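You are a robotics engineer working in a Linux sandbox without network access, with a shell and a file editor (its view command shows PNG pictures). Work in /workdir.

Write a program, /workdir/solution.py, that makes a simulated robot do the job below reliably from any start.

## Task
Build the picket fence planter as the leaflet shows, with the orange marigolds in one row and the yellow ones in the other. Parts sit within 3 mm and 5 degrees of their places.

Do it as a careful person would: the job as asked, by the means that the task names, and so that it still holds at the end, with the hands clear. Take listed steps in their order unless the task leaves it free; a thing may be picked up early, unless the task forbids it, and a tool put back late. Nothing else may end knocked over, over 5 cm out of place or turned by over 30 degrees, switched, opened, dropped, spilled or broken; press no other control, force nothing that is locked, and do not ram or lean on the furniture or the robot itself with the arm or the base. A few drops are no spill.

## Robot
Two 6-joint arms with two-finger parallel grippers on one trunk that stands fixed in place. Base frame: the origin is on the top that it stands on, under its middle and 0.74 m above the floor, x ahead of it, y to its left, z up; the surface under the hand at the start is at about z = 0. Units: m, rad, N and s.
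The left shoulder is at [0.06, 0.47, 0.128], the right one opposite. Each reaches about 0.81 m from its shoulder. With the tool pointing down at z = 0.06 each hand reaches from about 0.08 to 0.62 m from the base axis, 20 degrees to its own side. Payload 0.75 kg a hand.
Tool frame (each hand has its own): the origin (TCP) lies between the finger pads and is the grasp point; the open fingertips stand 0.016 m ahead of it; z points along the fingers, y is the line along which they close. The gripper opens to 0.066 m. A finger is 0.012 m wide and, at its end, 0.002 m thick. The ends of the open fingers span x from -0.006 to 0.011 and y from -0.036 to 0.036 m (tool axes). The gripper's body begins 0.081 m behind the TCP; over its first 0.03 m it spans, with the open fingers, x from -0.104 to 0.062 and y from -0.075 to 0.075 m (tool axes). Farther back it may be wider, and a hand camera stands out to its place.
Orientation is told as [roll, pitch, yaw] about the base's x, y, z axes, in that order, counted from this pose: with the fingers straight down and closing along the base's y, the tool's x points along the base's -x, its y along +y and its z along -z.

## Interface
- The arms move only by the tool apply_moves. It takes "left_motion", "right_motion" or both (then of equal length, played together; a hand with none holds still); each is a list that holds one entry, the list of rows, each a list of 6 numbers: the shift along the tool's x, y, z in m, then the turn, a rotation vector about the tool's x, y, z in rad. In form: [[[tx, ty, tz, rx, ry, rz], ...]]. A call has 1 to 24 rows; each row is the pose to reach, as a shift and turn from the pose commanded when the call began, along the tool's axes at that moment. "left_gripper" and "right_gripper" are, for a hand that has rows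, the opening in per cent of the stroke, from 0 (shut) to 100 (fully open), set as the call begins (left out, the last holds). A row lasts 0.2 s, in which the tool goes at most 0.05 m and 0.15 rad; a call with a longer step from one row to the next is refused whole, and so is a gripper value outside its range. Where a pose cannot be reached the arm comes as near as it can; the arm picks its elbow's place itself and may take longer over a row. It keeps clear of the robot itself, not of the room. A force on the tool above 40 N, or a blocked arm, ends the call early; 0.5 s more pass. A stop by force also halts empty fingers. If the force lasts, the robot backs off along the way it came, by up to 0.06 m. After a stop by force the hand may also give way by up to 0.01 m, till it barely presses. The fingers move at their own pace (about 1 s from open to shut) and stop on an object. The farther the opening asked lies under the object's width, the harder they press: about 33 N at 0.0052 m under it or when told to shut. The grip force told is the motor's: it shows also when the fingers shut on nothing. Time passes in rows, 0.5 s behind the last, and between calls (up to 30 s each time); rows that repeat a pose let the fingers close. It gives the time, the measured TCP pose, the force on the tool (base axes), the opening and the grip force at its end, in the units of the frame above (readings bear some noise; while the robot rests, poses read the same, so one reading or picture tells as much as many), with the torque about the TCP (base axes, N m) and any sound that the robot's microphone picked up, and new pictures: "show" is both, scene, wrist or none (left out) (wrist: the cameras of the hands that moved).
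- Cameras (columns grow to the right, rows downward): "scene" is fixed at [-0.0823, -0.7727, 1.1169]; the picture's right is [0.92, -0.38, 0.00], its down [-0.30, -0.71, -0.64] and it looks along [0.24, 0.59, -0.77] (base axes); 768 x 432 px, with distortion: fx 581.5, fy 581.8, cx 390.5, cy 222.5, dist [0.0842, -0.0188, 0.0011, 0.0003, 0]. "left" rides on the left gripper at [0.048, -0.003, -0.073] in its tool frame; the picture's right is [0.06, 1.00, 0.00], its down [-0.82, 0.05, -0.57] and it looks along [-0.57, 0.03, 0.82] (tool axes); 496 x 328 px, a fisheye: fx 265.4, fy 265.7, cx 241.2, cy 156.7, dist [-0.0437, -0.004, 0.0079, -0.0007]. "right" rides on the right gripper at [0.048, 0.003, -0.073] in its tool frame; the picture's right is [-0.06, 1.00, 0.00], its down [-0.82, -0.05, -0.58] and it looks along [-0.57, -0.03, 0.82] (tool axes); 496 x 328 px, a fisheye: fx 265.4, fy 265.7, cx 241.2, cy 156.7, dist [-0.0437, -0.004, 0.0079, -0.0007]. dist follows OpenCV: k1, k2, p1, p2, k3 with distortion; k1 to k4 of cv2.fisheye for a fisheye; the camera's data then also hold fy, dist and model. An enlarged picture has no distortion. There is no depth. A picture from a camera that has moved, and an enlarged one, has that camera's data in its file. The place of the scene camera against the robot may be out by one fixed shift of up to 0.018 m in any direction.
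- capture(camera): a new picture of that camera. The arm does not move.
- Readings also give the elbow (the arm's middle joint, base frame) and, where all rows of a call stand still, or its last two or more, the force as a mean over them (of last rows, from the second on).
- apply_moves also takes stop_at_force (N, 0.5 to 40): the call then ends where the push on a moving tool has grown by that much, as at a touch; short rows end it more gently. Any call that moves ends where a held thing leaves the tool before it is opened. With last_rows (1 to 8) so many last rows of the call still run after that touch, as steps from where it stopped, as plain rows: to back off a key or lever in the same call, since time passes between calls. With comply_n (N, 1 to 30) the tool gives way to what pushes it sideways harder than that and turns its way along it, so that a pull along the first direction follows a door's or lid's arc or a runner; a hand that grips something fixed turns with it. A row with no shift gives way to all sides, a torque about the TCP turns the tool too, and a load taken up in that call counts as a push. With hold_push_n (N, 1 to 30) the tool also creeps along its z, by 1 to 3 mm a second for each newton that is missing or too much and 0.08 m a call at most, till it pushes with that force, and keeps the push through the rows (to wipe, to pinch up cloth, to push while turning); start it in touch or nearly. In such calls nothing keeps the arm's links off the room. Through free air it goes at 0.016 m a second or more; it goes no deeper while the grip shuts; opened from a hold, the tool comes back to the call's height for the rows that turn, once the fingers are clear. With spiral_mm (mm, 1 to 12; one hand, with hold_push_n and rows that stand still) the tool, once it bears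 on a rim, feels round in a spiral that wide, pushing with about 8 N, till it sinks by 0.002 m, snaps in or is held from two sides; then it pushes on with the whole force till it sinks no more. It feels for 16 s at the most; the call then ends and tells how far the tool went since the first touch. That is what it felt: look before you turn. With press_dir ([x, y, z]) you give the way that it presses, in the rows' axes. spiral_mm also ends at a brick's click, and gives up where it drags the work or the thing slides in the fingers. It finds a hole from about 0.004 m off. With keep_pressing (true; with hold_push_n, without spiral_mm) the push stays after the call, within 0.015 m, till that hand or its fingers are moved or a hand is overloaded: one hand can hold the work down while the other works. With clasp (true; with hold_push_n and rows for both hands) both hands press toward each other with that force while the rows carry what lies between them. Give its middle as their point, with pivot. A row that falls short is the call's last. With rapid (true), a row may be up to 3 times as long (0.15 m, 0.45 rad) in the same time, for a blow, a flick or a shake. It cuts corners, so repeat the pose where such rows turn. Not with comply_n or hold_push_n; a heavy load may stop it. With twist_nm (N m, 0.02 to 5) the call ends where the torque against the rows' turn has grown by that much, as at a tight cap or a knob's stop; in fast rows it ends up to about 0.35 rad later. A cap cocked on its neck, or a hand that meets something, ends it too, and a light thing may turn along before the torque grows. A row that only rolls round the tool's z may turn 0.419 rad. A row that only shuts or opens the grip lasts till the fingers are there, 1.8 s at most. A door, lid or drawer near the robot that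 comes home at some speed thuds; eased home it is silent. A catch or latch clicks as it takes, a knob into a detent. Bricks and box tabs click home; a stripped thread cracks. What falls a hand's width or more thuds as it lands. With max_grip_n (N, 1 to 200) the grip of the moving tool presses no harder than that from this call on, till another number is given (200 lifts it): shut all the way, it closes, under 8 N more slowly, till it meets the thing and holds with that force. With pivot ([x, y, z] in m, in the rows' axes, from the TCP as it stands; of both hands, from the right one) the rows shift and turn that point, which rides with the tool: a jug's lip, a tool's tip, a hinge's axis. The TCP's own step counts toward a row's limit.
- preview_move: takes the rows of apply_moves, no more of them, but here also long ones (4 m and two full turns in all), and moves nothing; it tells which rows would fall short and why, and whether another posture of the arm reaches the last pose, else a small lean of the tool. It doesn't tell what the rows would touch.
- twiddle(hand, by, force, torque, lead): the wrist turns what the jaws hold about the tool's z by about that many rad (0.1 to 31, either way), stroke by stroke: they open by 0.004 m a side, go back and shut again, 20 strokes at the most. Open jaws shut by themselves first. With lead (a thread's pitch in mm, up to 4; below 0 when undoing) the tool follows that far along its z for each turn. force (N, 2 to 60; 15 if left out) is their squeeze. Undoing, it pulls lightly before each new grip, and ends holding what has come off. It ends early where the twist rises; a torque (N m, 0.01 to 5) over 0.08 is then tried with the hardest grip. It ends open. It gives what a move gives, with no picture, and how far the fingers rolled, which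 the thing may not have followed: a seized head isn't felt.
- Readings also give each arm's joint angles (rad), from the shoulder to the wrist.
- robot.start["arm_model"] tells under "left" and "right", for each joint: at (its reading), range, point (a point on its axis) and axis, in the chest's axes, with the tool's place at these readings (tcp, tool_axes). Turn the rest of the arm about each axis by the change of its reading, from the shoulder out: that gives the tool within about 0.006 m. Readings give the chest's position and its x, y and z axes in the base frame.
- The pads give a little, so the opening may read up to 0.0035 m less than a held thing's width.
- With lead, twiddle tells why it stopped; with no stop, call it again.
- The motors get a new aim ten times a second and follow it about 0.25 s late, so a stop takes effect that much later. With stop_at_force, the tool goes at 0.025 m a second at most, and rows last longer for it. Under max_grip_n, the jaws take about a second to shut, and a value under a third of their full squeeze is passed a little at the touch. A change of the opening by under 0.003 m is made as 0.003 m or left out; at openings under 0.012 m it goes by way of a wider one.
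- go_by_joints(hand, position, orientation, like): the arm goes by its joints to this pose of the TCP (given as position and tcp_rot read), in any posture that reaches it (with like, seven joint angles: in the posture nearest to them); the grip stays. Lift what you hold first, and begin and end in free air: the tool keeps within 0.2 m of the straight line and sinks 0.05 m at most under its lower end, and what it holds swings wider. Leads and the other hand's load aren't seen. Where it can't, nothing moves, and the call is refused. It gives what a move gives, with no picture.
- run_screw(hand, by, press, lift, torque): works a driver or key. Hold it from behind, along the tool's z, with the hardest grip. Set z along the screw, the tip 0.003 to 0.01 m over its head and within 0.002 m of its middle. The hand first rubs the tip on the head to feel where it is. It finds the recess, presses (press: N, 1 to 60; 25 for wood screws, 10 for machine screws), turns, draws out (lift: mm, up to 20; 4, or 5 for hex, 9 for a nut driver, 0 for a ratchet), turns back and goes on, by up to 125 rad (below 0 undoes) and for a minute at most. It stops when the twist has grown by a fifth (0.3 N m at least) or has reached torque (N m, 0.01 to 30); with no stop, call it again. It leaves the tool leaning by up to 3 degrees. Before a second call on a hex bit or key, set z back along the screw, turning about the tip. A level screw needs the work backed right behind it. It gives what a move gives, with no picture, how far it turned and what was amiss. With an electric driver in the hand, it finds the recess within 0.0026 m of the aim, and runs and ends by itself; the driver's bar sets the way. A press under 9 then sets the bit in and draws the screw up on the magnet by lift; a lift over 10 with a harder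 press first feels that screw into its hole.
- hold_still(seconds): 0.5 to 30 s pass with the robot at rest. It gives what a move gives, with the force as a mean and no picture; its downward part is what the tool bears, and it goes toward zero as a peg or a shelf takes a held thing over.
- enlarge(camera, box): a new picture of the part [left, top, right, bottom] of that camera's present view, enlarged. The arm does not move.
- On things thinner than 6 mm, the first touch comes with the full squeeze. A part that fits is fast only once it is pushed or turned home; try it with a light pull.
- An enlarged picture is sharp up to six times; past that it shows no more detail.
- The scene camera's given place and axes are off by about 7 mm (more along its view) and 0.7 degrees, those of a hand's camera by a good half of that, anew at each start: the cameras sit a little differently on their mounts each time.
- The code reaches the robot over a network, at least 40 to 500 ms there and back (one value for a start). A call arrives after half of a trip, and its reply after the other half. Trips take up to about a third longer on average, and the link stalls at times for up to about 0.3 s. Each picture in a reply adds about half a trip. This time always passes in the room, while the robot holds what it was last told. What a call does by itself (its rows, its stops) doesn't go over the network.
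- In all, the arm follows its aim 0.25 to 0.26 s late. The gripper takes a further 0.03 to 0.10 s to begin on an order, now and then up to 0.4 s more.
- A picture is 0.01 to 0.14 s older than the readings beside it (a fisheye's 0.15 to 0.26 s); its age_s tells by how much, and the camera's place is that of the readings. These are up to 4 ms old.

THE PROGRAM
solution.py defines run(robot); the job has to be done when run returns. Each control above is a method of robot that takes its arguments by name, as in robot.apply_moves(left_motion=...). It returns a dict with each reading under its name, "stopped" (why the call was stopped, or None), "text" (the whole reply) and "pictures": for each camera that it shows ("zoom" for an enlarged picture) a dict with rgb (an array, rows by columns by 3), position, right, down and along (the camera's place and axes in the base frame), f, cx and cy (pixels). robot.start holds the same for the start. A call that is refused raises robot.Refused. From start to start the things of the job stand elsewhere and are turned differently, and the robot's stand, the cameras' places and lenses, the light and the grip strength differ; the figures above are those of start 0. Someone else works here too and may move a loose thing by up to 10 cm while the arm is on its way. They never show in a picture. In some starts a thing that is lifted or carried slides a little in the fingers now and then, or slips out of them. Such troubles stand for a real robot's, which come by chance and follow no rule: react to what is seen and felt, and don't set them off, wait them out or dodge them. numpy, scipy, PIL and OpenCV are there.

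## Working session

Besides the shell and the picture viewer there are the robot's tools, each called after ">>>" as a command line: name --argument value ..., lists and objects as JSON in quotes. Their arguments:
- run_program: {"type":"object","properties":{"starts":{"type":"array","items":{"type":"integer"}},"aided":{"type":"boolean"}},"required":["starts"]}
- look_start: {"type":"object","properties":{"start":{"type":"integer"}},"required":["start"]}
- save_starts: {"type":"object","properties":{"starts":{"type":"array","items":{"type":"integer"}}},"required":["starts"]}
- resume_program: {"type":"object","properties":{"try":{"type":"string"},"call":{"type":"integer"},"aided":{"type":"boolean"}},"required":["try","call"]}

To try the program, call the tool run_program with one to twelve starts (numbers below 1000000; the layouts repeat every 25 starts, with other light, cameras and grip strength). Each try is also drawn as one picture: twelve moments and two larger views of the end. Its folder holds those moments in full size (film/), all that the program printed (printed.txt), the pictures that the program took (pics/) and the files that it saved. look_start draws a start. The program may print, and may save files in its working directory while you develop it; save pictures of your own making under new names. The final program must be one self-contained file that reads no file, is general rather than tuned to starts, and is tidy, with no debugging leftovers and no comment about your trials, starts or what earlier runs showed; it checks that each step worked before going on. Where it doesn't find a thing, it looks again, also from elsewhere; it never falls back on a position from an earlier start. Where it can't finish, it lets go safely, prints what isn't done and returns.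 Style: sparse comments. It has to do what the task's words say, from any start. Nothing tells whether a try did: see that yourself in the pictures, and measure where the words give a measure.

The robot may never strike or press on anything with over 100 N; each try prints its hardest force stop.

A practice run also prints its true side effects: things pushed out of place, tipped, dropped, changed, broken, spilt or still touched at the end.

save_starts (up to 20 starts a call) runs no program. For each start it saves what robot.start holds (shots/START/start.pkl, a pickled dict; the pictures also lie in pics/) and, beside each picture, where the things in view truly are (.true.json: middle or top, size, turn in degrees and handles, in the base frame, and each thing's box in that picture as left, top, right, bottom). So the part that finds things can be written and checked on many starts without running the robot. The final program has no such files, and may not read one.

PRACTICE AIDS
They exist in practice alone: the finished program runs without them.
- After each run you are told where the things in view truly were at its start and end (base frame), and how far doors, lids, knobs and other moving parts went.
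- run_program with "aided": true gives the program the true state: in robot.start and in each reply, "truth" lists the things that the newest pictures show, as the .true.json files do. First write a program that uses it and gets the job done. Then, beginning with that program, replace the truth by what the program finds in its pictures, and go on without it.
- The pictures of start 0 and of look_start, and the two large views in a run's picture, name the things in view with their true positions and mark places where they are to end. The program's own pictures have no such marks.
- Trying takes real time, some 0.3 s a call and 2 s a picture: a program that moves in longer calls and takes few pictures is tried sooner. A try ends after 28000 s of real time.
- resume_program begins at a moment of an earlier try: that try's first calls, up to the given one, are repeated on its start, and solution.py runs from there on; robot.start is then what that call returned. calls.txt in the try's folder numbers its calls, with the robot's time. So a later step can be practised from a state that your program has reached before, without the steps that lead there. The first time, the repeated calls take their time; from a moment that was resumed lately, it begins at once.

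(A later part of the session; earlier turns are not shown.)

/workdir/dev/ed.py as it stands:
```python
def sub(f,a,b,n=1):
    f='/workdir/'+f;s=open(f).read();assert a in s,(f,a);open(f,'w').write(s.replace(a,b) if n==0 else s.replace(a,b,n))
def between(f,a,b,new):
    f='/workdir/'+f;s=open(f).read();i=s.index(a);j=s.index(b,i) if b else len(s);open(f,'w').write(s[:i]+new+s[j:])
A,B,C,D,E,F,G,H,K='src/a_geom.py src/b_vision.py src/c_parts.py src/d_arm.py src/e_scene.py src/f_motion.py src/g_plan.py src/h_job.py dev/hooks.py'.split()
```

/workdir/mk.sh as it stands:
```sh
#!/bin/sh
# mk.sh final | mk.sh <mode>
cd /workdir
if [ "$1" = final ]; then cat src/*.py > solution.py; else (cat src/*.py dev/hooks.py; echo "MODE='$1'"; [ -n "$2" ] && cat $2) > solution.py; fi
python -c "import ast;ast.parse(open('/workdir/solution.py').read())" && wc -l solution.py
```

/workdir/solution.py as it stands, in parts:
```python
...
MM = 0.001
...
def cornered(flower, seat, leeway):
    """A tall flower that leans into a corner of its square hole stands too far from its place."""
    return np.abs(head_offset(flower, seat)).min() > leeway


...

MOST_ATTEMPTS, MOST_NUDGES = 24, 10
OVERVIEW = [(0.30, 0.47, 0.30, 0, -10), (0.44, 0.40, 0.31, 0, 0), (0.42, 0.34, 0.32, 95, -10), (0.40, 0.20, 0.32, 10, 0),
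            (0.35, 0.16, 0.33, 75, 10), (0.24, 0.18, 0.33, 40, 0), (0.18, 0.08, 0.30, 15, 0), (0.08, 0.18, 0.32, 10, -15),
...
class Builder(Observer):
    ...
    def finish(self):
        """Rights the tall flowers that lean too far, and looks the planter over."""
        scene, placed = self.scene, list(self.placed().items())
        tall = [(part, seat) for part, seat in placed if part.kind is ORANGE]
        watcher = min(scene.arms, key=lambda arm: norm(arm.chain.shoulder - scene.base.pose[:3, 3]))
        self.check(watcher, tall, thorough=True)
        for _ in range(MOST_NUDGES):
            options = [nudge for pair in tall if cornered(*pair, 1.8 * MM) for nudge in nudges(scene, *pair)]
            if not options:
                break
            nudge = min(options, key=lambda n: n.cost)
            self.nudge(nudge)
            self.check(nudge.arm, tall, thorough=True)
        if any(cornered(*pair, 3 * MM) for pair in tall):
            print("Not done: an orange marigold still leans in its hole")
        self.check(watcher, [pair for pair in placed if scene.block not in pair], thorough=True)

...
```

>>> run_program --starts '[166,168,169,170,172,174,176,177]'

```text
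start 166: the program ran to its end; ended at 1636 s after 927 calls; force stops 0; side effects: none; picture: runs/041_start166/film.png
truly, at the start (base frame, m): planter base middle [0.384, -0.107, 0.035], turned 97.0 degrees; stem block middle [0.243, -0.123, 0.018], turned -95.0 degrees; long fence panel middle [0.335, 0.193, 0.043], turned -94.0 degrees; long fence panel middle [0.39, 0.189, 0.043], turned -94.0 degrees; short fence panel middle [0.251, -0.376, 0.043], turned -59.0 degrees; short fence panel middle [0.3, -0.348, 0.043], turned -59.0 degrees; plastic marigold middle [0.101, 0.158, 0.011], turned 104.0 degrees; plastic marigold middle [0.5, 0.116, 0.01], turned -21.0 degrees; plastic marigold middle [0.504, 0.17, 0.011], turned -110.0 degrees; plastic marigold middle [0.446, -0.344, 0.01], turned -4.0 degrees; plastic marigold middle [0.108, -0.082, 0.011], turned -48.0 degrees; plastic marigold middle [0.327, -0.53, 0.01], turned -147.0 degrees; flower stand middle [0.295, 0.065, 0.02], turned 0.0 degrees; long panel holder middle [0.362, 0.191, 0.01], turned -94.0 degrees; flower stand middle [0.295, -0.265, 0.02], turned 0.0 degrees; short panel holder middle [0.276, -0.362, 0.01], turned -59.0 degrees
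truly, at the end (base frame, m): planter base middle [0.386, -0.107, 0.035], turned 97.0 degrees; stem block middle [0.386, -0.107, 0.03], turned 97.0 degrees; long fence panel middle [0.345, -0.112, 0.047], turned -83.0 degrees; long fence panel middle [0.428, -0.102, 0.047], turned -83.0 degrees; short fence panel middle [0.375, -0.02, 0.047], turned -173.0 degrees; short fence panel middle [0.397, -0.194, 0.047], turned 7.0 degrees; plastic marigold middle [0.363, -0.049, 0.067], turned 97.0 degrees; plastic marigold middle [0.399, -0.07, 0.082], turned -83.0 degrees; plastic marigold middle [0.366, -0.096, 0.067], turned -158.0 degrees; plastic marigold middle [0.411, -0.169, 0.082], turned 169.0 degrees; plastic marigold middle [0.375, -0.148, 0.067], turned 125.0 degrees; plastic marigold middle [0.404, -0.12, 0.082], turned 75.0 degrees; short panel holder middle [0.279, -0.36, 0.01], turned -59.0 degrees; flower stand middle [0.295, -0.265, 0.02], turned 0.0 degrees; long panel holder middle [0.363, 0.191, 0.01], turned -94.0 degrees
Setback: the yellow marigold is not where it was

start 168: the program ran to its end; ended at 1606 s after 975 calls; force stops 0; side effects: none; picture: runs/041_start168/film.png
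truly, at the start (base frame, m): planter base middle [0.436, -0.074, 0.035], turned 174.0 degrees; stem block middle [0.234, -0.038, 0.018], turned -74.0 degrees; long fence panel middle [0.455, 0.261, 0.043], turned -80.0 degrees; long fence panel middle [0.51, 0.271, 0.043], turned -80.0 degrees; short fence panel middle [0.372, -0.33, 0.043], turned -90.0 degrees; short fence panel middle [0.428, -0.33, 0.043], turned -90.0 degrees; plastic marigold middle [0.458, 0.074, 0.011], turned -84.0 degrees; plastic marigold middle [0.179, 0.148, 0.011], turned 36.0 degrees; plastic marigold middle [0.334, 0.282, 0.011], turned -118.0 degrees; plastic marigold middle [0.194, -0.276, 0.01], turned -76.0 degrees; plastic marigold middle [0.462, -0.261, 0.011], turned -90.0 degrees; plastic marigold middle [0.466, -0.455, 0.011], turned -65.0 degrees; flower stand middle [0.345, -0.215, 0.02], turned 0.0 degrees; flower stand middle [0.345, 0.115, 0.02], turned 0.0 degrees; short panel holder middle [0.4, -0.33, 0.01], turned -90.0 degrees; long panel holder middle [0.482, 0.266, 0.01], turned -80.0 degrees
truly, at the end (base frame, m): planter base middle [0.436, -0.074, 0.035], turned 174.0 degrees; stem block middle [0.436, -0.074, 0.03], turned -7.0 degrees; long fence panel middle [0.432, -0.115, 0.047], turned 174.0 degrees; long fence panel middle [0.44, -0.033, 0.047], turned -6.0 degrees; short fence panel middle [0.523, -0.084, 0.047], turned 84.0 degrees; short fence panel middle [0.35, -0.064, 0.047], turned 83.0 degrees; plastic marigold middle [0.403, -0.054, 0.067], turned -147.0 degrees; plastic marigold middle [0.375, -0.085, 0.082], turned 56.0 degrees; plastic marigold middle [0.5, -0.066, 0.067], turned -7.0 degrees; plastic marigold middle [0.474, -0.096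, 0.082], turned 173.0 degrees; plastic marigold middle [0.453, -0.057, 0.067], turned -111.0 degrees; plastic marigold middle [0.425, -0.091, 0.082], turned 160.0 degrees; short panel holder middle [0.404, -0.33, 0.01], turned -89.0 degrees; flower stand middle [0.345, -0.215, 0.02], turned 0.0 degrees; long panel holder middle [0.481, 0.266, 0.01], turned -80.0 degrees; flower stand middle [0.345, 0.115, 0.02], turned 0.0 degrees
Setback: the yellow marigold does not go in

start 169: the program ran to its end; ended at 2061 s after 1195 calls; force stops 0; side effects: none; picture: runs/041_start169/film.png
truly, at the start (base frame, m): planter base middle [0.408, -0.088, 0.035], turned 144.0 degrees; stem block middle [0.149, -0.165, 0.018], turned -136.0 degrees; long fence panel middle [0.322, 0.228, 0.043], turned -89.0 degrees; long fence panel middle [0.378, 0.229, 0.043], turned -89.0 degrees; short fence panel middle [0.242, -0.405, 0.043], turned -82.0 degrees; short fence panel middle [0.298, -0.398, 0.043], turned -82.0 degrees; plastic marigold middle [0.536, 0.211, 0.012], turned 86.0 degrees; plastic marigold middle [0.177, -0.034, 0.01], turned 80.0 degrees; plastic marigold middle [0.239, 0.159, 0.011], turned 163.0 degrees; plastic marigold middle [0.468, -0.264, 0.01], turned 10.0 degrees; plastic marigold middle [0.445, -0.449, 0.011], turned -34.0 degrees; plastic marigold middle [0.394, -0.288, 0.01], turned 0.0 degrees; flower stand middle [0.295, 0.065, 0.02], turned 0.0 degrees; long panel holder middle [0.35, 0.229, 0.01], turned -89.0 degrees; flower stand middle [0.279, -0.281, 0.02], turned 0.0 degrees; short panel holder middle [0.27, -0.401, 0.01], turned -82.0 degrees
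truly, at the end (base frame, m): planter base middle [0.408, -0.089, 0.035], turned 144.0 degrees; stem block middle [0.408, -0.088, 0.03], turned -36.0 degrees; long fence panel middle [0.384, -0.123, 0.047], turned -36.0 degrees; long fence panel middle [0.433, -0.055, 0.047], turned -36.0 degrees; short fence panel middle [0.478, -0.141, 0.047], turned 54.0 degrees; short fence panel middle [0.338, -0.037, 0.047], turned 54.0 degrees; plastic marigold middle [0.427, -0.126, 0.067], turned 55.0 degrees; plastic marigold middle [0.386, -0.051, 0.082], turned -39.0 degrees; plastic marigold middle [0.349, -0.067, 0.067], turned 66.0 degrees; plastic marigold middle [0.472, -0.112, 0.082], turned -164.0 degrees; plastic marigold middle [0.388, -0.092, 0.067], turned 177.0 degrees; plastic marigold middle [0.428, -0.08, 0.082], turned -36.0 degrees; short panel holder middle [0.271, -0.401, 0.01], turned -83.0 degrees; flower stand middle [0.279, -0.281, 0.02], turned 0.0 degrees; long panel holder middle [0.351, 0.229, 0.01], turned -89.0 degrees
Setback: the stem block is not where it was

start 170: the program ran to its end; ended at 1451 s after 899 calls; force stops 0; side effects: none; picture: runs/041_start170/film.png
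truly, at the start (base frame, m): planter base middle [0.282, -0.049, 0.035], turned -94.0 degrees; stem block middle [0.175, -0.05, 0.018], turned -90.0 degrees; long fence panel middle [0.332, 0.277, 0.043], turned -77.0 degrees; long fence panel middle [0.386, 0.29, 0.043], turned -77.0 degrees; short fence panel middle [0.372, -0.326, 0.043], turned -69.0 degrees; short fence panel middle [0.424, -0.306, 0.043], turned -69.0 degrees; plastic marigold middle [0.229, 0.293, 0.011], turned -1.0 degrees; plastic marigold middle [0.176, 0.269, 0.01], turned 32.0 degrees; plastic marigold middle [0.055, 0.205, 0.012], turned 77.0 degrees; plastic marigold middle [0.097, -0.27, 0.01], turned 48.0 degrees; plastic marigold middle [0.036, -0.115, 0.011], turned 71.0 degrees; plastic marigold middle [0.399, -0.145, 0.01], turned -1.0 degrees; flower stand middle [0.207, -0.239, 0.02], turned 5.0 degrees; short panel holder middle [0.398, -0.316, 0.01], turned -69.0 degrees; flower stand middle [0.198, 0.101, 0.02], turned -3.0 degrees; long panel holder middle [0.359, 0.283, 0.01], turned -77.0 degrees
truly, at the end (base frame, m): planter base middle [0.283, -0.048, 0.035], turned -95.0 degrees; stem block middle [0.283, -0.048, 0.03], turned -94.0 degrees; long fence panel middle [0.325, -0.051, 0.047], turned -94.0 degrees; long fence panel middle [0.241, -0.045, 0.047], turned -95.0 degrees; short fence panel middle [0.29, 0.04, 0.047], turned -5.0 degrees; short fence panel middle [0.276, -0.134, 0.047], turned 176.0 degrees; plastic marigold middle [0.268, 0.014, 0.067], turned -6.0 degrees; plastic marigold middle [0.304, -0.009, 0.082], turned -50.0 degrees; plastic marigold middle [0.265, -0.086, 0.067], turned 53.0 degrees; plastic marigold middle [0.299, -0.064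, 0.082], turned 112.0 degrees; plastic marigold middle [0.268, -0.033, 0.067], turned 112.0 degrees; plastic marigold middle [0.295, -0.114, 0.082], turned -167.0 degrees; short panel holder middle [0.397, -0.316, 0.01], turned -69.0 degrees; long panel holder middle [0.359, 0.283, 0.01], turned -77.0 degrees; flower stand middle [0.207, -0.239, 0.02], turned 5.0 degrees; stock carton middle [0.62, -0.57, 0.055], turned -93.0 degrees

start 172: the program ran to its end; ended at 1500 s after 882 calls; force stops 0; side effects: none; picture: runs/041_start172/film.png
truly, at the start (base frame, m): planter base middle [0.359, -0.012, 0.035], turned -100.0 degrees; stem block middle [0.231, 0.001, 0.018], turned -93.0 degrees; long fence panel middle [0.404, 0.318, 0.043], turned -65.0 degrees; long fence panel middle [0.454, 0.342, 0.043], turned -65.0 degrees; short fence panel middle [0.322, -0.28, 0.043], turned -90.0 degrees; short fence panel middle [0.378, -0.28, 0.043], turned -90.0 degrees; plastic marigold middle [0.453, 0.177, 0.012], turned 66.0 degrees; plastic marigold middle [0.268, 0.342, 0.01], turned -162.0 degrees; plastic marigold middle [0.103, 0.229, 0.011], turned -40.0 degrees; plastic marigold middle [0.216, -0.325, 0.011], turned -125.0 degrees; plastic marigold middle [0.11, -0.053, 0.011], turned 109.0 degrees; plastic marigold middle [0.482, -0.288, 0.011], turned -14.0 degrees; flower stand middle [0.295, 0.165, 0.02], turned 0.0 degrees; flower stand middle [0.295, -0.165, 0.02], turned 0.0 degrees; long panel holder middle [0.429, 0.33, 0.01], turned -65.0 degrees; short panel holder middle [0.35, -0.28, 0.01], turned -90.0 degrees
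truly, at the end (base frame, m): planter base middle [0.36, -0.014, 0.035], turned -99.0 degrees; stem block middle [0.36, -0.014, 0.03], turned 80.0 degrees; long fence panel middle [0.401, -0.021, 0.047], turned -100.0 degrees; long fence panel middle [0.319, -0.007, 0.047], turned -100.0 degrees; short fence panel middle [0.374, 0.072, 0.047], turned 171.0 degrees; short fence panel middle [0.345, -0.1, 0.047], turned 171.0 degrees; plastic marigold middle [0.335, -0.047, 0.067], turned 67.0 degrees; plastic marigold middle [0.375, -0.032, 0.082], turned 108.0 degrees; plastic marigold middle [0.347, 0.002, 0.067], turned 95.0 degrees; plastic marigold middle [0.365, -0.081, 0.082], turned -154.0 degrees; plastic marigold middle [0.355, 0.049, 0.067], turned -28.0 degrees; plastic marigold middle [0.383, 0.023, 0.082], turned 81.0 degrees; long panel holder middle [0.428, 0.33, 0.01], turned -65.0 degrees; short panel holder middle [0.354, -0.28, 0.01], turned -90.0 degrees; flower stand middle [0.295, -0.165, 0.02], turned 0.0 degrees; flower stand middle [0.295, 0.165, 0.02], turned 0.0 degrees

start 174: the program ran to its end; ended at 1564 s after 957 calls; force stops 0; side effects: none; picture: runs/041_start174/film.png
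truly, at the start (base frame, m): planter base middle [0.329, -0.146, 0.035], turned 134.0 degrees; stem block middle [0.164, -0.139, 0.018], turned -82.0 degrees; long fence panel middle [0.341, 0.184, 0.043], turned -58.0 degrees; long fence panel middle [0.389, 0.214, 0.043], turned -58.0 degrees; short fence panel middle [0.218, -0.419, 0.043], turned -102.0 degrees; short fence panel middle [0.272, -0.431, 0.043], turned -102.0 degrees; plastic marigold middle [0.198, 0.247, 0.011], turned -129.0 degrees; plastic marigold middle [0.381, 0.091, 0.018], turned -36.0 degrees; plastic marigold middle [0.132, 0.118, 0.012], turned 150.0 degrees; plastic marigold middle [0.054, -0.166, 0.011], turned -14.0 degrees; plastic marigold middle [0.481, -0.457, 0.011], turned -108.0 degrees; plastic marigold middle [0.052, -0.263, 0.011], turned 152.0 degrees; leaflet middle [0.565, -0.152, 0.133], turned -87.0 degrees; long panel holder middle [0.365, 0.199, 0.01], turned -58.0 degrees; flower stand middle [0.245, -0.315, 0.02], turned 0.0 degrees; flower stand middle [0.245, 0.015, 0.02], turned 0.0 degrees
truly, at the end (base frame, m): planter base middle [0.34, -0.192, 0.035], turned 134.0 degrees; stem block middle [0.341, -0.192, 0.03], turned -46.0 degrees; long fence panel middle [0.31, -0.221, 0.047], turned -46.0 degrees; long fence panel middle [0.371, -0.163, 0.047], turned -46.0 degrees; short fence panel middle [0.4, -0.255, 0.047], turned -136.0 degrees; short fence panel middle [0.281, -0.129, 0.047], turned 44.0 degrees; plastic marigold middle [0.32, -0.194, 0.067], turned 113.0 degrees; plastic marigold middle [0.33, -0.155, 0.082], turned 114.0 degrees; plastic marigold middle [0.287, -0.161, 0.067], turned 44.0 degrees; plastic marigold middle [0.395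, -0.224, 0.082], turned -174.0 degrees; plastic marigold middle [0.355, -0.23, 0.067], turned -177.0 degrees; plastic marigold middle [0.364, -0.191, 0.082], turned 85.0 degrees; short panel holder middle [0.247, -0.425, 0.01], turned -102.0 degrees; flower stand middle [0.245, -0.315, 0.02], turned 0.0 degrees; long panel holder middle [0.364, 0.199, 0.01], turned -58.0 degrees; stock carton middle [0.62, -0.67, 0.055], turned -93.0 degrees
Setback: the two cameras do not agree on where the base and the stem block are

start 176: the program ran to its end; ended at 1918 s after 962 calls; force stops 0; side effects: none; picture: runs/041_start176/film.png
truly, at the start (base frame, m): planter base middle [0.454, -0.055, 0.035], turned 44.0 degrees; stem block middle [0.233, -0.079, 0.018], turned -15.0 degrees; long fence panel middle [0.47, 0.277, 0.043], turned -66.0 degrees; long fence panel middle [0.521, 0.299, 0.043], turned -66.0 degrees; short fence panel middle [0.354, -0.359, 0.043], turned -98.0 degrees; short fence panel middle [0.409, -0.366, 0.043], turned -98.0 degrees; plastic marigold middle [0.12, 0.051, 0.011], turned 158.0 degrees; plastic marigold middle [0.251, 0.038, 0.01], turned 67.0 degrees; plastic marigold middle [0.471, 0.111, 0.033], turned -98.0 degrees; plastic marigold middle [0.507, -0.231, 0.01], turned -163.0 degrees; plastic marigold middle [0.516, -0.285, 0.011], turned 23.0 degrees; plastic marigold middle [0.159, -0.212, 0.011], turned 57.0 degrees; flower stand middle [0.345, 0.115, 0.02], turned 0.0 degrees; flower stand middle [0.345, -0.215, 0.02], turned 0.0 degrees; long panel holder middle [0.495, 0.288, 0.01], turned -66.0 degrees; short panel holder middle [0.381, -0.363, 0.01], turned -98.0 degrees
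truly, at the end (base frame, m): planter base middle [0.456, -0.054, 0.035], turned 43.0 degrees; stem block middle [0.456, -0.054, 0.03], turned 43.0 degrees; long fence panel middle [0.485, -0.084, 0.047], turned -137.0 degrees; long fence panel middle [0.427, -0.023, 0.047], turned -137.0 degrees; short fence panel middle [0.393, -0.113, 0.047], turned -47.0 degrees; short fence panel middle [0.52, 0.006, 0.047], turned 134.0 degrees; plastic marigold middle [0.456, -0.033, 0.067], turned 50.0 degrees; plastic marigold middle [0.493, -0.042, 0.082], turned -19.0 degrees; plastic marigold middle [0.42, -0.067, 0.067], turned 25.0 degrees; plastic marigold middle [0.422, -0.112, 0.082], turned 88.0 degrees; plastic marigold middle [0.492, 0.001, 0.067], turned 69.0 degrees; plastic marigold middle [0.462, -0.074, 0.082], turned -162.0 degrees; short panel holder middle [0.384, -0.362, 0.01], turned -99.0 degrees; flower stand middle [0.345, -0.215, 0.02], turned 0.0 degrees; long panel holder middle [0.494, 0.287, 0.01], turned -66.0 degrees; flower stand middle [0.345, 0.115, 0.02], turned 0.0 degrees

start 177: the program ran to its end; ended at 1522 s after 903 calls; force stops 0; side effects: none; picture: runs/041_start177/film.png
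truly, at the start (base frame, m): planter base middle [0.398, -0.065, 0.035], turned 131.0 degrees; stem block middle [0.09, -0.106, 0.018], turned -166.0 degrees; long fence panel middle [0.322, 0.26, 0.043], turned -90.0 degrees; long fence panel middle [0.378, 0.26, 0.043], turned -90.0 degrees; short fence panel middle [0.34, -0.324, 0.043], turned -89.0 degrees; short fence panel middle [0.396, -0.323, 0.043], turned -89.0 degrees; plastic marigold middle [0.145, 0.214, 0.011], turned -11.0 degrees; plastic marigold middle [0.191, 0.013, 0.01], turned -22.0 degrees; plastic marigold middle [0.478, 0.218, 0.011], turned -71.0 degrees; plastic marigold middle [0.274, -0.145, 0.01], turned 154.0 degrees; plastic marigold middle [0.471, -0.433, 0.011], turned -78.0 degrees; plastic marigold middle [0.527, -0.133, 0.01], turned 152.0 degrees; flower stand middle [0.295, -0.215, 0.02], turned 0.0 degrees; flower stand middle [0.295, 0.115, 0.02], turned 0.0 degrees; short panel holder middle [0.368, -0.324, 0.01], turned -89.0 degrees; long panel holder middle [0.35, 0.26, 0.01], turned -90.0 degrees
truly, at the end (base frame, m): planter base middle [0.4, -0.068, 0.035], turned 131.0 degrees; stem block middle [0.401, -0.069, 0.03], turned -48.0 degrees; long fence panel middle [0.368, -0.096, 0.047], turned -49.0 degrees; long fence panel middle [0.432, -0.041, 0.047], turned -49.0 degrees; short fence panel middle [0.344, -0.002, 0.047], turned 41.0 degrees; short fence panel middle [0.458, -0.134, 0.047], turned 41.0 degrees; plastic marigold middle [0.349, -0.034, 0.067], turned 57.0 degrees; plastic marigold middle [0.453, -0.102, 0.082], turned -77.0 degrees; plastic marigold middle [0.382, -0.071, 0.067], turned 103.0 degrees; plastic marigold middle [0.424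, -0.069, 0.082], turned -172.0 degrees; plastic marigold middle [0.415, -0.108, 0.067], turned 98.0 degrees; plastic marigold middle [0.387, -0.027, 0.082], turned 114.0 degrees; short panel holder middle [0.373, -0.323, 0.01], turned -88.0 degrees; long panel holder middle [0.351, 0.26, 0.01], turned -91.0 degrees; flower stand middle [0.295, -0.215, 0.02], turned 0.0 degrees; stock carton middle [0.67, -0.57, 0.055], turned -93.0 degrees
```

```bash
cd /workdir; for d in runs/041_*; do echo "== $d"; grep -E "LEAN|NUDGE|REJECTED|FINAL|TROUBLE|!!" $d/dbg.txt | sed 's/ true None//; s/ fit[0-9]*.jpg//' | cut -c1-170; done; grep -h BLOCK runs/041_*/dbg.txt | awk '{print $5}' | sort -n | head -5
```

```text
== runs/041_start166
1029 c583 TROUBLE the yellow marigold is not where it was ['build', 'advance', 'fetch', 'pick_up', 'locate']
1431 c800 LEAN 0[5.6 6.2] 1[4.9 5.3] 2[5.4 6. ]
1469 c829 NUDGE 0 right cost 0.0 way [ 0. -1.] by 4.4 [-0.2 -0.2 -0.2 -0.2  1.2  5.1  5. ] sh 0.54
1491 c838 LEAN 0[5.6 1.6] 1[4.6 5.7] 2[5.4 6.3]
1526 c868 NUDGE 1 right cost 0.0 way [-0. -1.] by 4.4 [0.1 0.1 0.1 0.  0.4 2.2 6.4 6.4] sh 0.66
1548 c877 LEAN 0[5.2 1.1] 1[ 5.3 -1.2] 2[5.3 5.9]
1582 c908 NUDGE 2 right cost 0.0 way [-0. -1.] by 4.4 [-0.   0.   0.   0.   0.1  1.9  5.6  5.7] sh 0.62
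1605 c917 LEAN 0[5.3 1.2] 1[ 5.4 -0.9] 2[5.3 0.7]
1629 c926 FINAL 0[5.1 1.5] 1[ 5.1 -1.5] 2[ 5.1 -0.6]
== runs/041_start168
1351 c793 TROUBLE the yellow marigold does not go in ['build', 'advance', 'deliver', 'insert']
1427 c846 LEAN 0[-5.5 -5.5] 1[-5.6 -5.3] 2[-5.3  6.4]
1457 c875 NUDGE 0 right cost 0.0 way [0. 1.] by 4.4 [-0.  -0.   0.  -0.   1.6  5.4  5.5] sh 0.80
1476 c884 LEAN 0[-5.6 -0.1] 1[-5.8 -5.1] 2[-5.2  6.3]
1509 c915 NUDGE 1 right cost 0.0 way [0. 1.] by 4.4 [-0.4 -0.5 -0.4 -0.4  2.3  6.3  6.3] sh 0.74
1524 c923 LEAN 0[-5.6 -0.1] 1[-5.7  1.7] 2[-5.5  6.4]
1558 c956 NUDGE 2 right cost 0.0 way [-0. -1.] by 4.4 [0.1 0.2 0.1 0.  1.4 5.1 5.1] sh 0.63
1578 c965 LEAN 0[-5.5 -0.2] 1[-5.7  1.1] 2[-5.4  0.8]
1600 c974 FINAL 0[-5.  -0.6] 1[-4.9  0.6] 2[-4.8  0.3]
== runs/041_start169
 197 c88 TROUBLE the stem block is not where it was ['build', 'advance', 'fetch', 'pick_up', 'locate']
1434 c782 LEAN 0[ 6.  -5.5] 1[-1.8 -6.5] 2[-5.1  5.3]
1478 c817 NUDGE 2 left cost 0.0 way [-0. -1.] by 4.4 [-0.2 -0.2 -0.3 -0.2  2.3  6.8  6.8] sh 0.92
1498 c826 LEAN 0[ 5.9 -5.2] 1[-1.7 -5.8] 2[-5.4 -0.9]
1535 c860 NUDGE 0 right cost 0.1 way [0. 1.] by 4.4 [ 0.  -0.   0.   0.   4.3  4.   4.2  7.3  7.2] sh 0.46
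1560 c870 LEAN 0[5.8 2.1] 1[-2.1 -6.5] 2[-5.6 -1.3]
1593 c901 NUDGE 0 right cost 0.1 way [-0. -1.] by 0.9 [0.1 0.1 0.  0.  0.4 7.2 7.2] sh 0.73
1617 c910 LEAN 0[ 5.8 -5. ] 1[-2.  -6.7] 2[-5.4 -1.6]
1645 c939 NUDGE 0 right cost 0.1 way [0. 1.] by 4.4 [0.  0.1 0.1 0.1 1.3 6.6 6.6] sh 0.71
1669 c948 LEAN 0[5.9 1.4] 1[-2.1 -6.8] 2[-5.4 -1.8]
1703 c974 NUDGE 2 left cost 0.0 way [0. 1.] by 0.6 [ 0.1 -0.   0.2  0.6  0.1] sh 0.63
1730 c985 LEAN 0[5.6 2. ] 1[-2.1 -5.9] 2[-5.3 -0.7]
1771 c1016 NUDGE 0 right cost 0.1 way [-0. -1.] by 0.8 [-0.1 -0.1 -0.1 -0.3 -0.3  6.   5.9] sh 0.79
1794 c1025 LEAN 0[ 5.9 -4.8] 1[-1.9 -6.6] 2[-5.4 -1.6]
1826 c1055 NUDGE 0 right cost 0.1 way [0. 1.] by 4.4 [0.1 0.  0.1 0.1 1.  6.2 6.2] sh 0.74
1848 c1064 LEAN 0[6.2 1.1] 1[-2.  -6.7] 2[-5.4 -1.6]
1880 c1090 NUDGE 1 left cost 1.1 way [0. 1.] by 5.6 [-0.1 -0.1  1.   7.   7.2] sh 0.48
1911 c1101 LEAN 0[5.7 2. ] 1[-2.1  1.4] 2[-5.3 -0.7]
1952 c1135 NUDGE 0 right cost 0.1 way [-0. -1.] by 0.8 [-0.1 -0.  -0.1 -0.1 -0.1  0.2  5.6  5.8] sh 0.74
1975 c1144 LEAN 0[ 6.4 -4.6] 1[-1.7  0.8] 2[-5.3 -1.3]
2006 c1175 NUDGE 0 right cost 0.1 way [0. 1.] by 4.4 [-0.1  0.1  0.1  0.1  3.6  3.6  6.2  6.2] sh 0.70
2032 c1185 LEAN 0[6.3 1.6] 1[-1.8  0.6] 2[-5.2 -1.7]
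2056 c1194 FINAL 0[6.1 1.9] 1[-1.8  0.9] 2[-5.4 -1.1]
== runs/041_start170
1208 c733 LEAN 3[-5.5 -5.8] 4[-5.5 -5.4] 5[5.3 4.8]
1239 c762 NUDGE 3 right cost 0.0 way [0. 1.] by 4.4 [0.2 0.1 0.2 0.3 2.  1.9 6.5 6.5] sh 0.66
1258 c770 LEAN 3[-5.4  0.1] 4[-5.5 -5.6] 5[5.4 5. ]
1285 c795 NUDGE 4 right cost 0.0 way [0. 1.] by 4.4 [-0.  -0.1  0.  -0.1  4.5  4.6] sh 0.71
1306 c804 LEAN 3[-5.5  0.6] 4[-5.6 -0.6] 5[5.4 4.8]
1344 c841 NUDGE 5 left cost 0.0 way [-0. -1.] by 4.4 [-0.2 -0.2 -0.2  0.1  0.2  4.2  4.1  7.4  6.9] sh 0.69
1364 c849 LEAN 3[-5.3  0.4] 4[-5.6 -0.7] 5[ 5.3 -2.8]
1394 c878 NUDGE 5 left cost 0.0 way [-0.  1.] by 1.6 [ 0.1  0.  -0.1  0.3 -0.3  1.7  1.6] sh 0.88
1421 c888 LEAN 3[-5.3  0.6] 4[-5.7 -0.5] 5[ 5.2 -0.7]
1445 c898 FINAL 3[-5.7  0.8] 4[-5.9 -0.3] 5[ 5.1 -0.2]
== runs/041_start172
1303 c758 LEAN 0[6.1 5.2] 1[ 5.5 -5.5] 2[-5.3  6. ]
1334 c787 NUDGE 0 right cost 0.0 way [ 0. -1.] by 4.4 [0.1 0.1 0.  0.4 0.2 2.3 6.  6. ] sh 0.65
1353 c796 LEAN 0[ 6.1 -0.9] 1[ 5.5 -5.4] 2[-5.3  6.1]
1387 c822 NUDGE 1 right cost 0.0 way [-0.  1.] by 4.4 [ 0.1 -0.1 -0.1  0.2  5.6  5.7] sh 0.86
1412 c832 LEAN 0[ 6.2 -0.9] 1[5.4 0.2] 2[-5.4  6. ]
1447 c862 NUDGE 2 left cost 0.0 way [ 0. -1.] by 4.4 [0.1 0.1 0.5 4.  4.  7.3 7.3] sh 0.86
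1473 c872 LEAN 0[ 6.1 -1.1] 1[5.7 0.1] 2[-5.2 -1.1]
1494 c881 FINAL 0[ 6.  -0.9] 1[5.3 0.2] 2[-4.9 -1.1]
== runs/041_start174
 161 c85 TROUBLE the two cameras do not agree on where the base and the stem block are ['run', 'build', 'recover', '_c', 'calibrate']
1394 c842 LEAN 0[-6.   5.5] 1[5.4 5.6] 2[ 4.7 -5.2]
1425 c870 NUDGE 0 right cost 0.0 way [-0. -1.] by 4.4 [-0.1 -0.  -0.  -0.1  0.5  6.   5.9] sh 0.65
1447 c879 LEAN 0[-6.  -0.6] 1[5.7 5.7] 2[ 4.7 -5.1]
1474 c906 NUDGE 1 right cost 0.0 way [-0. -1.] by 4.4 [-0.  -0.  -0.1 -0.   0.5  4.9  4.9] sh 0.68
1496 c915 LEAN 0[-6. -1.] 1[5.7 0.8] 2[ 4.7 -5. ]
1518 c938 NUDGE 2 right cost 0.0 way [0. 1.] by 4.4 [0.4 0.  0.4 5.6 6.1] sh 0.59
1539 c947 LEAN 0[-6.1 -0.5] 1[5.7 0.9] 2[5.3 1.1]
1557 c956 FINAL 0[-5.7 -1.2] 1[5.7 0. ] 2[5.3 0.1]
== runs/041_start176
1676 c828 LEAN 0[ 5.3 -5.6] 1[-5.5 -5.2] 2[5.7 5.7]
1718 c861 NUDGE 0 right cost 0.0 way [-0.  1.] by 4.4 [-0.2 -0.3 -0.1 -0.2  3.9  3.7  3.9  7.   7.1] sh 0.86
1741 c870 LEAN 0[5.6 1.8] 1[-5.3 -5. ] 2[5.9 5.9]
1781 c900 NUDGE 1 right cost 0.0 way [0. 1.] by 4.4 [ 0.  -0.  -0.1 -0.   1.6  5.7  5.7] sh 0.66
1821 c912 LEAN 0[5.5 1.6] 1[-5.5  0.5] 2[5.8 5.5]
1858 c942 NUDGE 2 right cost 0.0 way [ 0. -1.] by 4.4 [ 0.  -0.  -0.2  0.3  2.5  6.8  6.6] sh 0.79
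1890 c953 LEAN 0[5.5 1.7] 1[-5.6  0.7] 2[ 5.6 -0.9]
1912 c961 FINAL 0[5.4 1.7] 1[-5.6  0.6] 2[ 5.4 -0.9]
== runs/041_start177
1316 c768 LEAN 0[-4.8  5.2] 1[6.2 4.6] 2[-5.8 -5.6]
1358 c802 NUDGE 2 left cost 0.0 way [-0.  1.] by 4.4 [-0.1 -0.2  0.   3.5  4.3  4.4  4.3] sh 0.55
1380 c811 LEAN 0[-5.4  5.8] 1[5.7 5.6] 2[-6.1 -0.9]
1413 c842 NUDGE 1 left cost 0.1 way [-0. -1.] by 4.4 [0.4 0.4 0.6 0.8 0.3 1.6 5.2 5.1] sh 0.52
1430 c850 LEAN 0[-5.7  6. ] 1[5.7 0.4] 2[-6.1 -0.9]
1471 c884 NUDGE 0 right cost 0.2 way [-0.2 -1. ] by 4.4 [-0.1 -0.   0.  -0.   0.6  4.4  4.2  6.3  6.4] sh 0.58
1493 c893 LEAN 0[-4.9 -1.3] 1[6.3 0.3] 2[-5.7 -1.2]
1515 c902 FINAL 0[-5.4 -1.6] 1[5.9 0.4] 2[-6.2 -1.1]
0.44
0.55
0.57
0.59
0.59
```

```bash
cd /workdir/dev; python - <<'E'
from ed import *
sub(H,'MOST_ATTEMPTS, MOST_NUDGES = 24, 10\n','MOST_ATTEMPTS, MOST_NUDGES = 24, 12\nLEAST_LEEWAY, MOST_LEEWAY = 2 * MM, 2.8 * MM\n')
sub(H,'for _ in range(MOST_NUDGES):','for leeway in np.linspace(LEAST_LEEWAY, MOST_LEEWAY, MOST_NUDGES):')
sub(H,'cornered(*pair, 1.8 * MM)','cornered(*pair, leeway)')
sub(H,'cornered(*pair, 3 * MM)','cornered(*pair, MOST_LEEWAY)')
E
cd ..; ./mk.sh final; rm -rf old/src11; cp -r src old/src11; cp solution.py old/solution_042.py; grep -n -A18 "def finish" solution.py; grep -nE "open\(|pickle|dbg|truth" solution.py; python -m pyflakes solution.py 2>&1 | head
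```

```text
2071 solution.py
1924:    def finish(self):
1925-        """Rights the tall flowers that lean too far, and looks the planter over."""
1926-        scene, placed = self.scene, list(self.placed().items())
1927-        tall = [(part, seat) for part, seat in placed if part.kind is ORANGE]
1928-        watcher = min(scene.arms, key=lambda arm: norm(arm.chain.shoulder - scene.base.pose[:3, 3]))
1929-        self.check(watcher, tall, thorough=True)
1930-        for leeway in np.linspace(LEAST_LEEWAY, MOST_LEEWAY, MOST_NUDGES):
1931-            options = [nudge for pair in tall if cornered(*pair, leeway) for nudge in nudges(scene, *pair)]
1932-            if not options:
1933-                break
1934-            nudge = min(options, key=lambda n: n.cost)
1935-            self.nudge(nudge)
1936-            self.check(nudge.arm, tall, thorough=True)
1937-        if any(cornered(*pair, MOST_LEEWAY) for pair in tall):
1938-            print("Not done: an orange marigold still leans in its hole")
1939-        self.check(watcher, [pair for pair in placed if scene.block not in pair], thorough=True)
1940-
1941-    def placed(self):
1942-        """The parts that sit in their places, each with its seat."""
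1547:    def open(self, arm):
1553:        self.open(arm)
1673:                self.open(arm)
1913:        self.open(arm)
python3.13: No module named pyflakes
```

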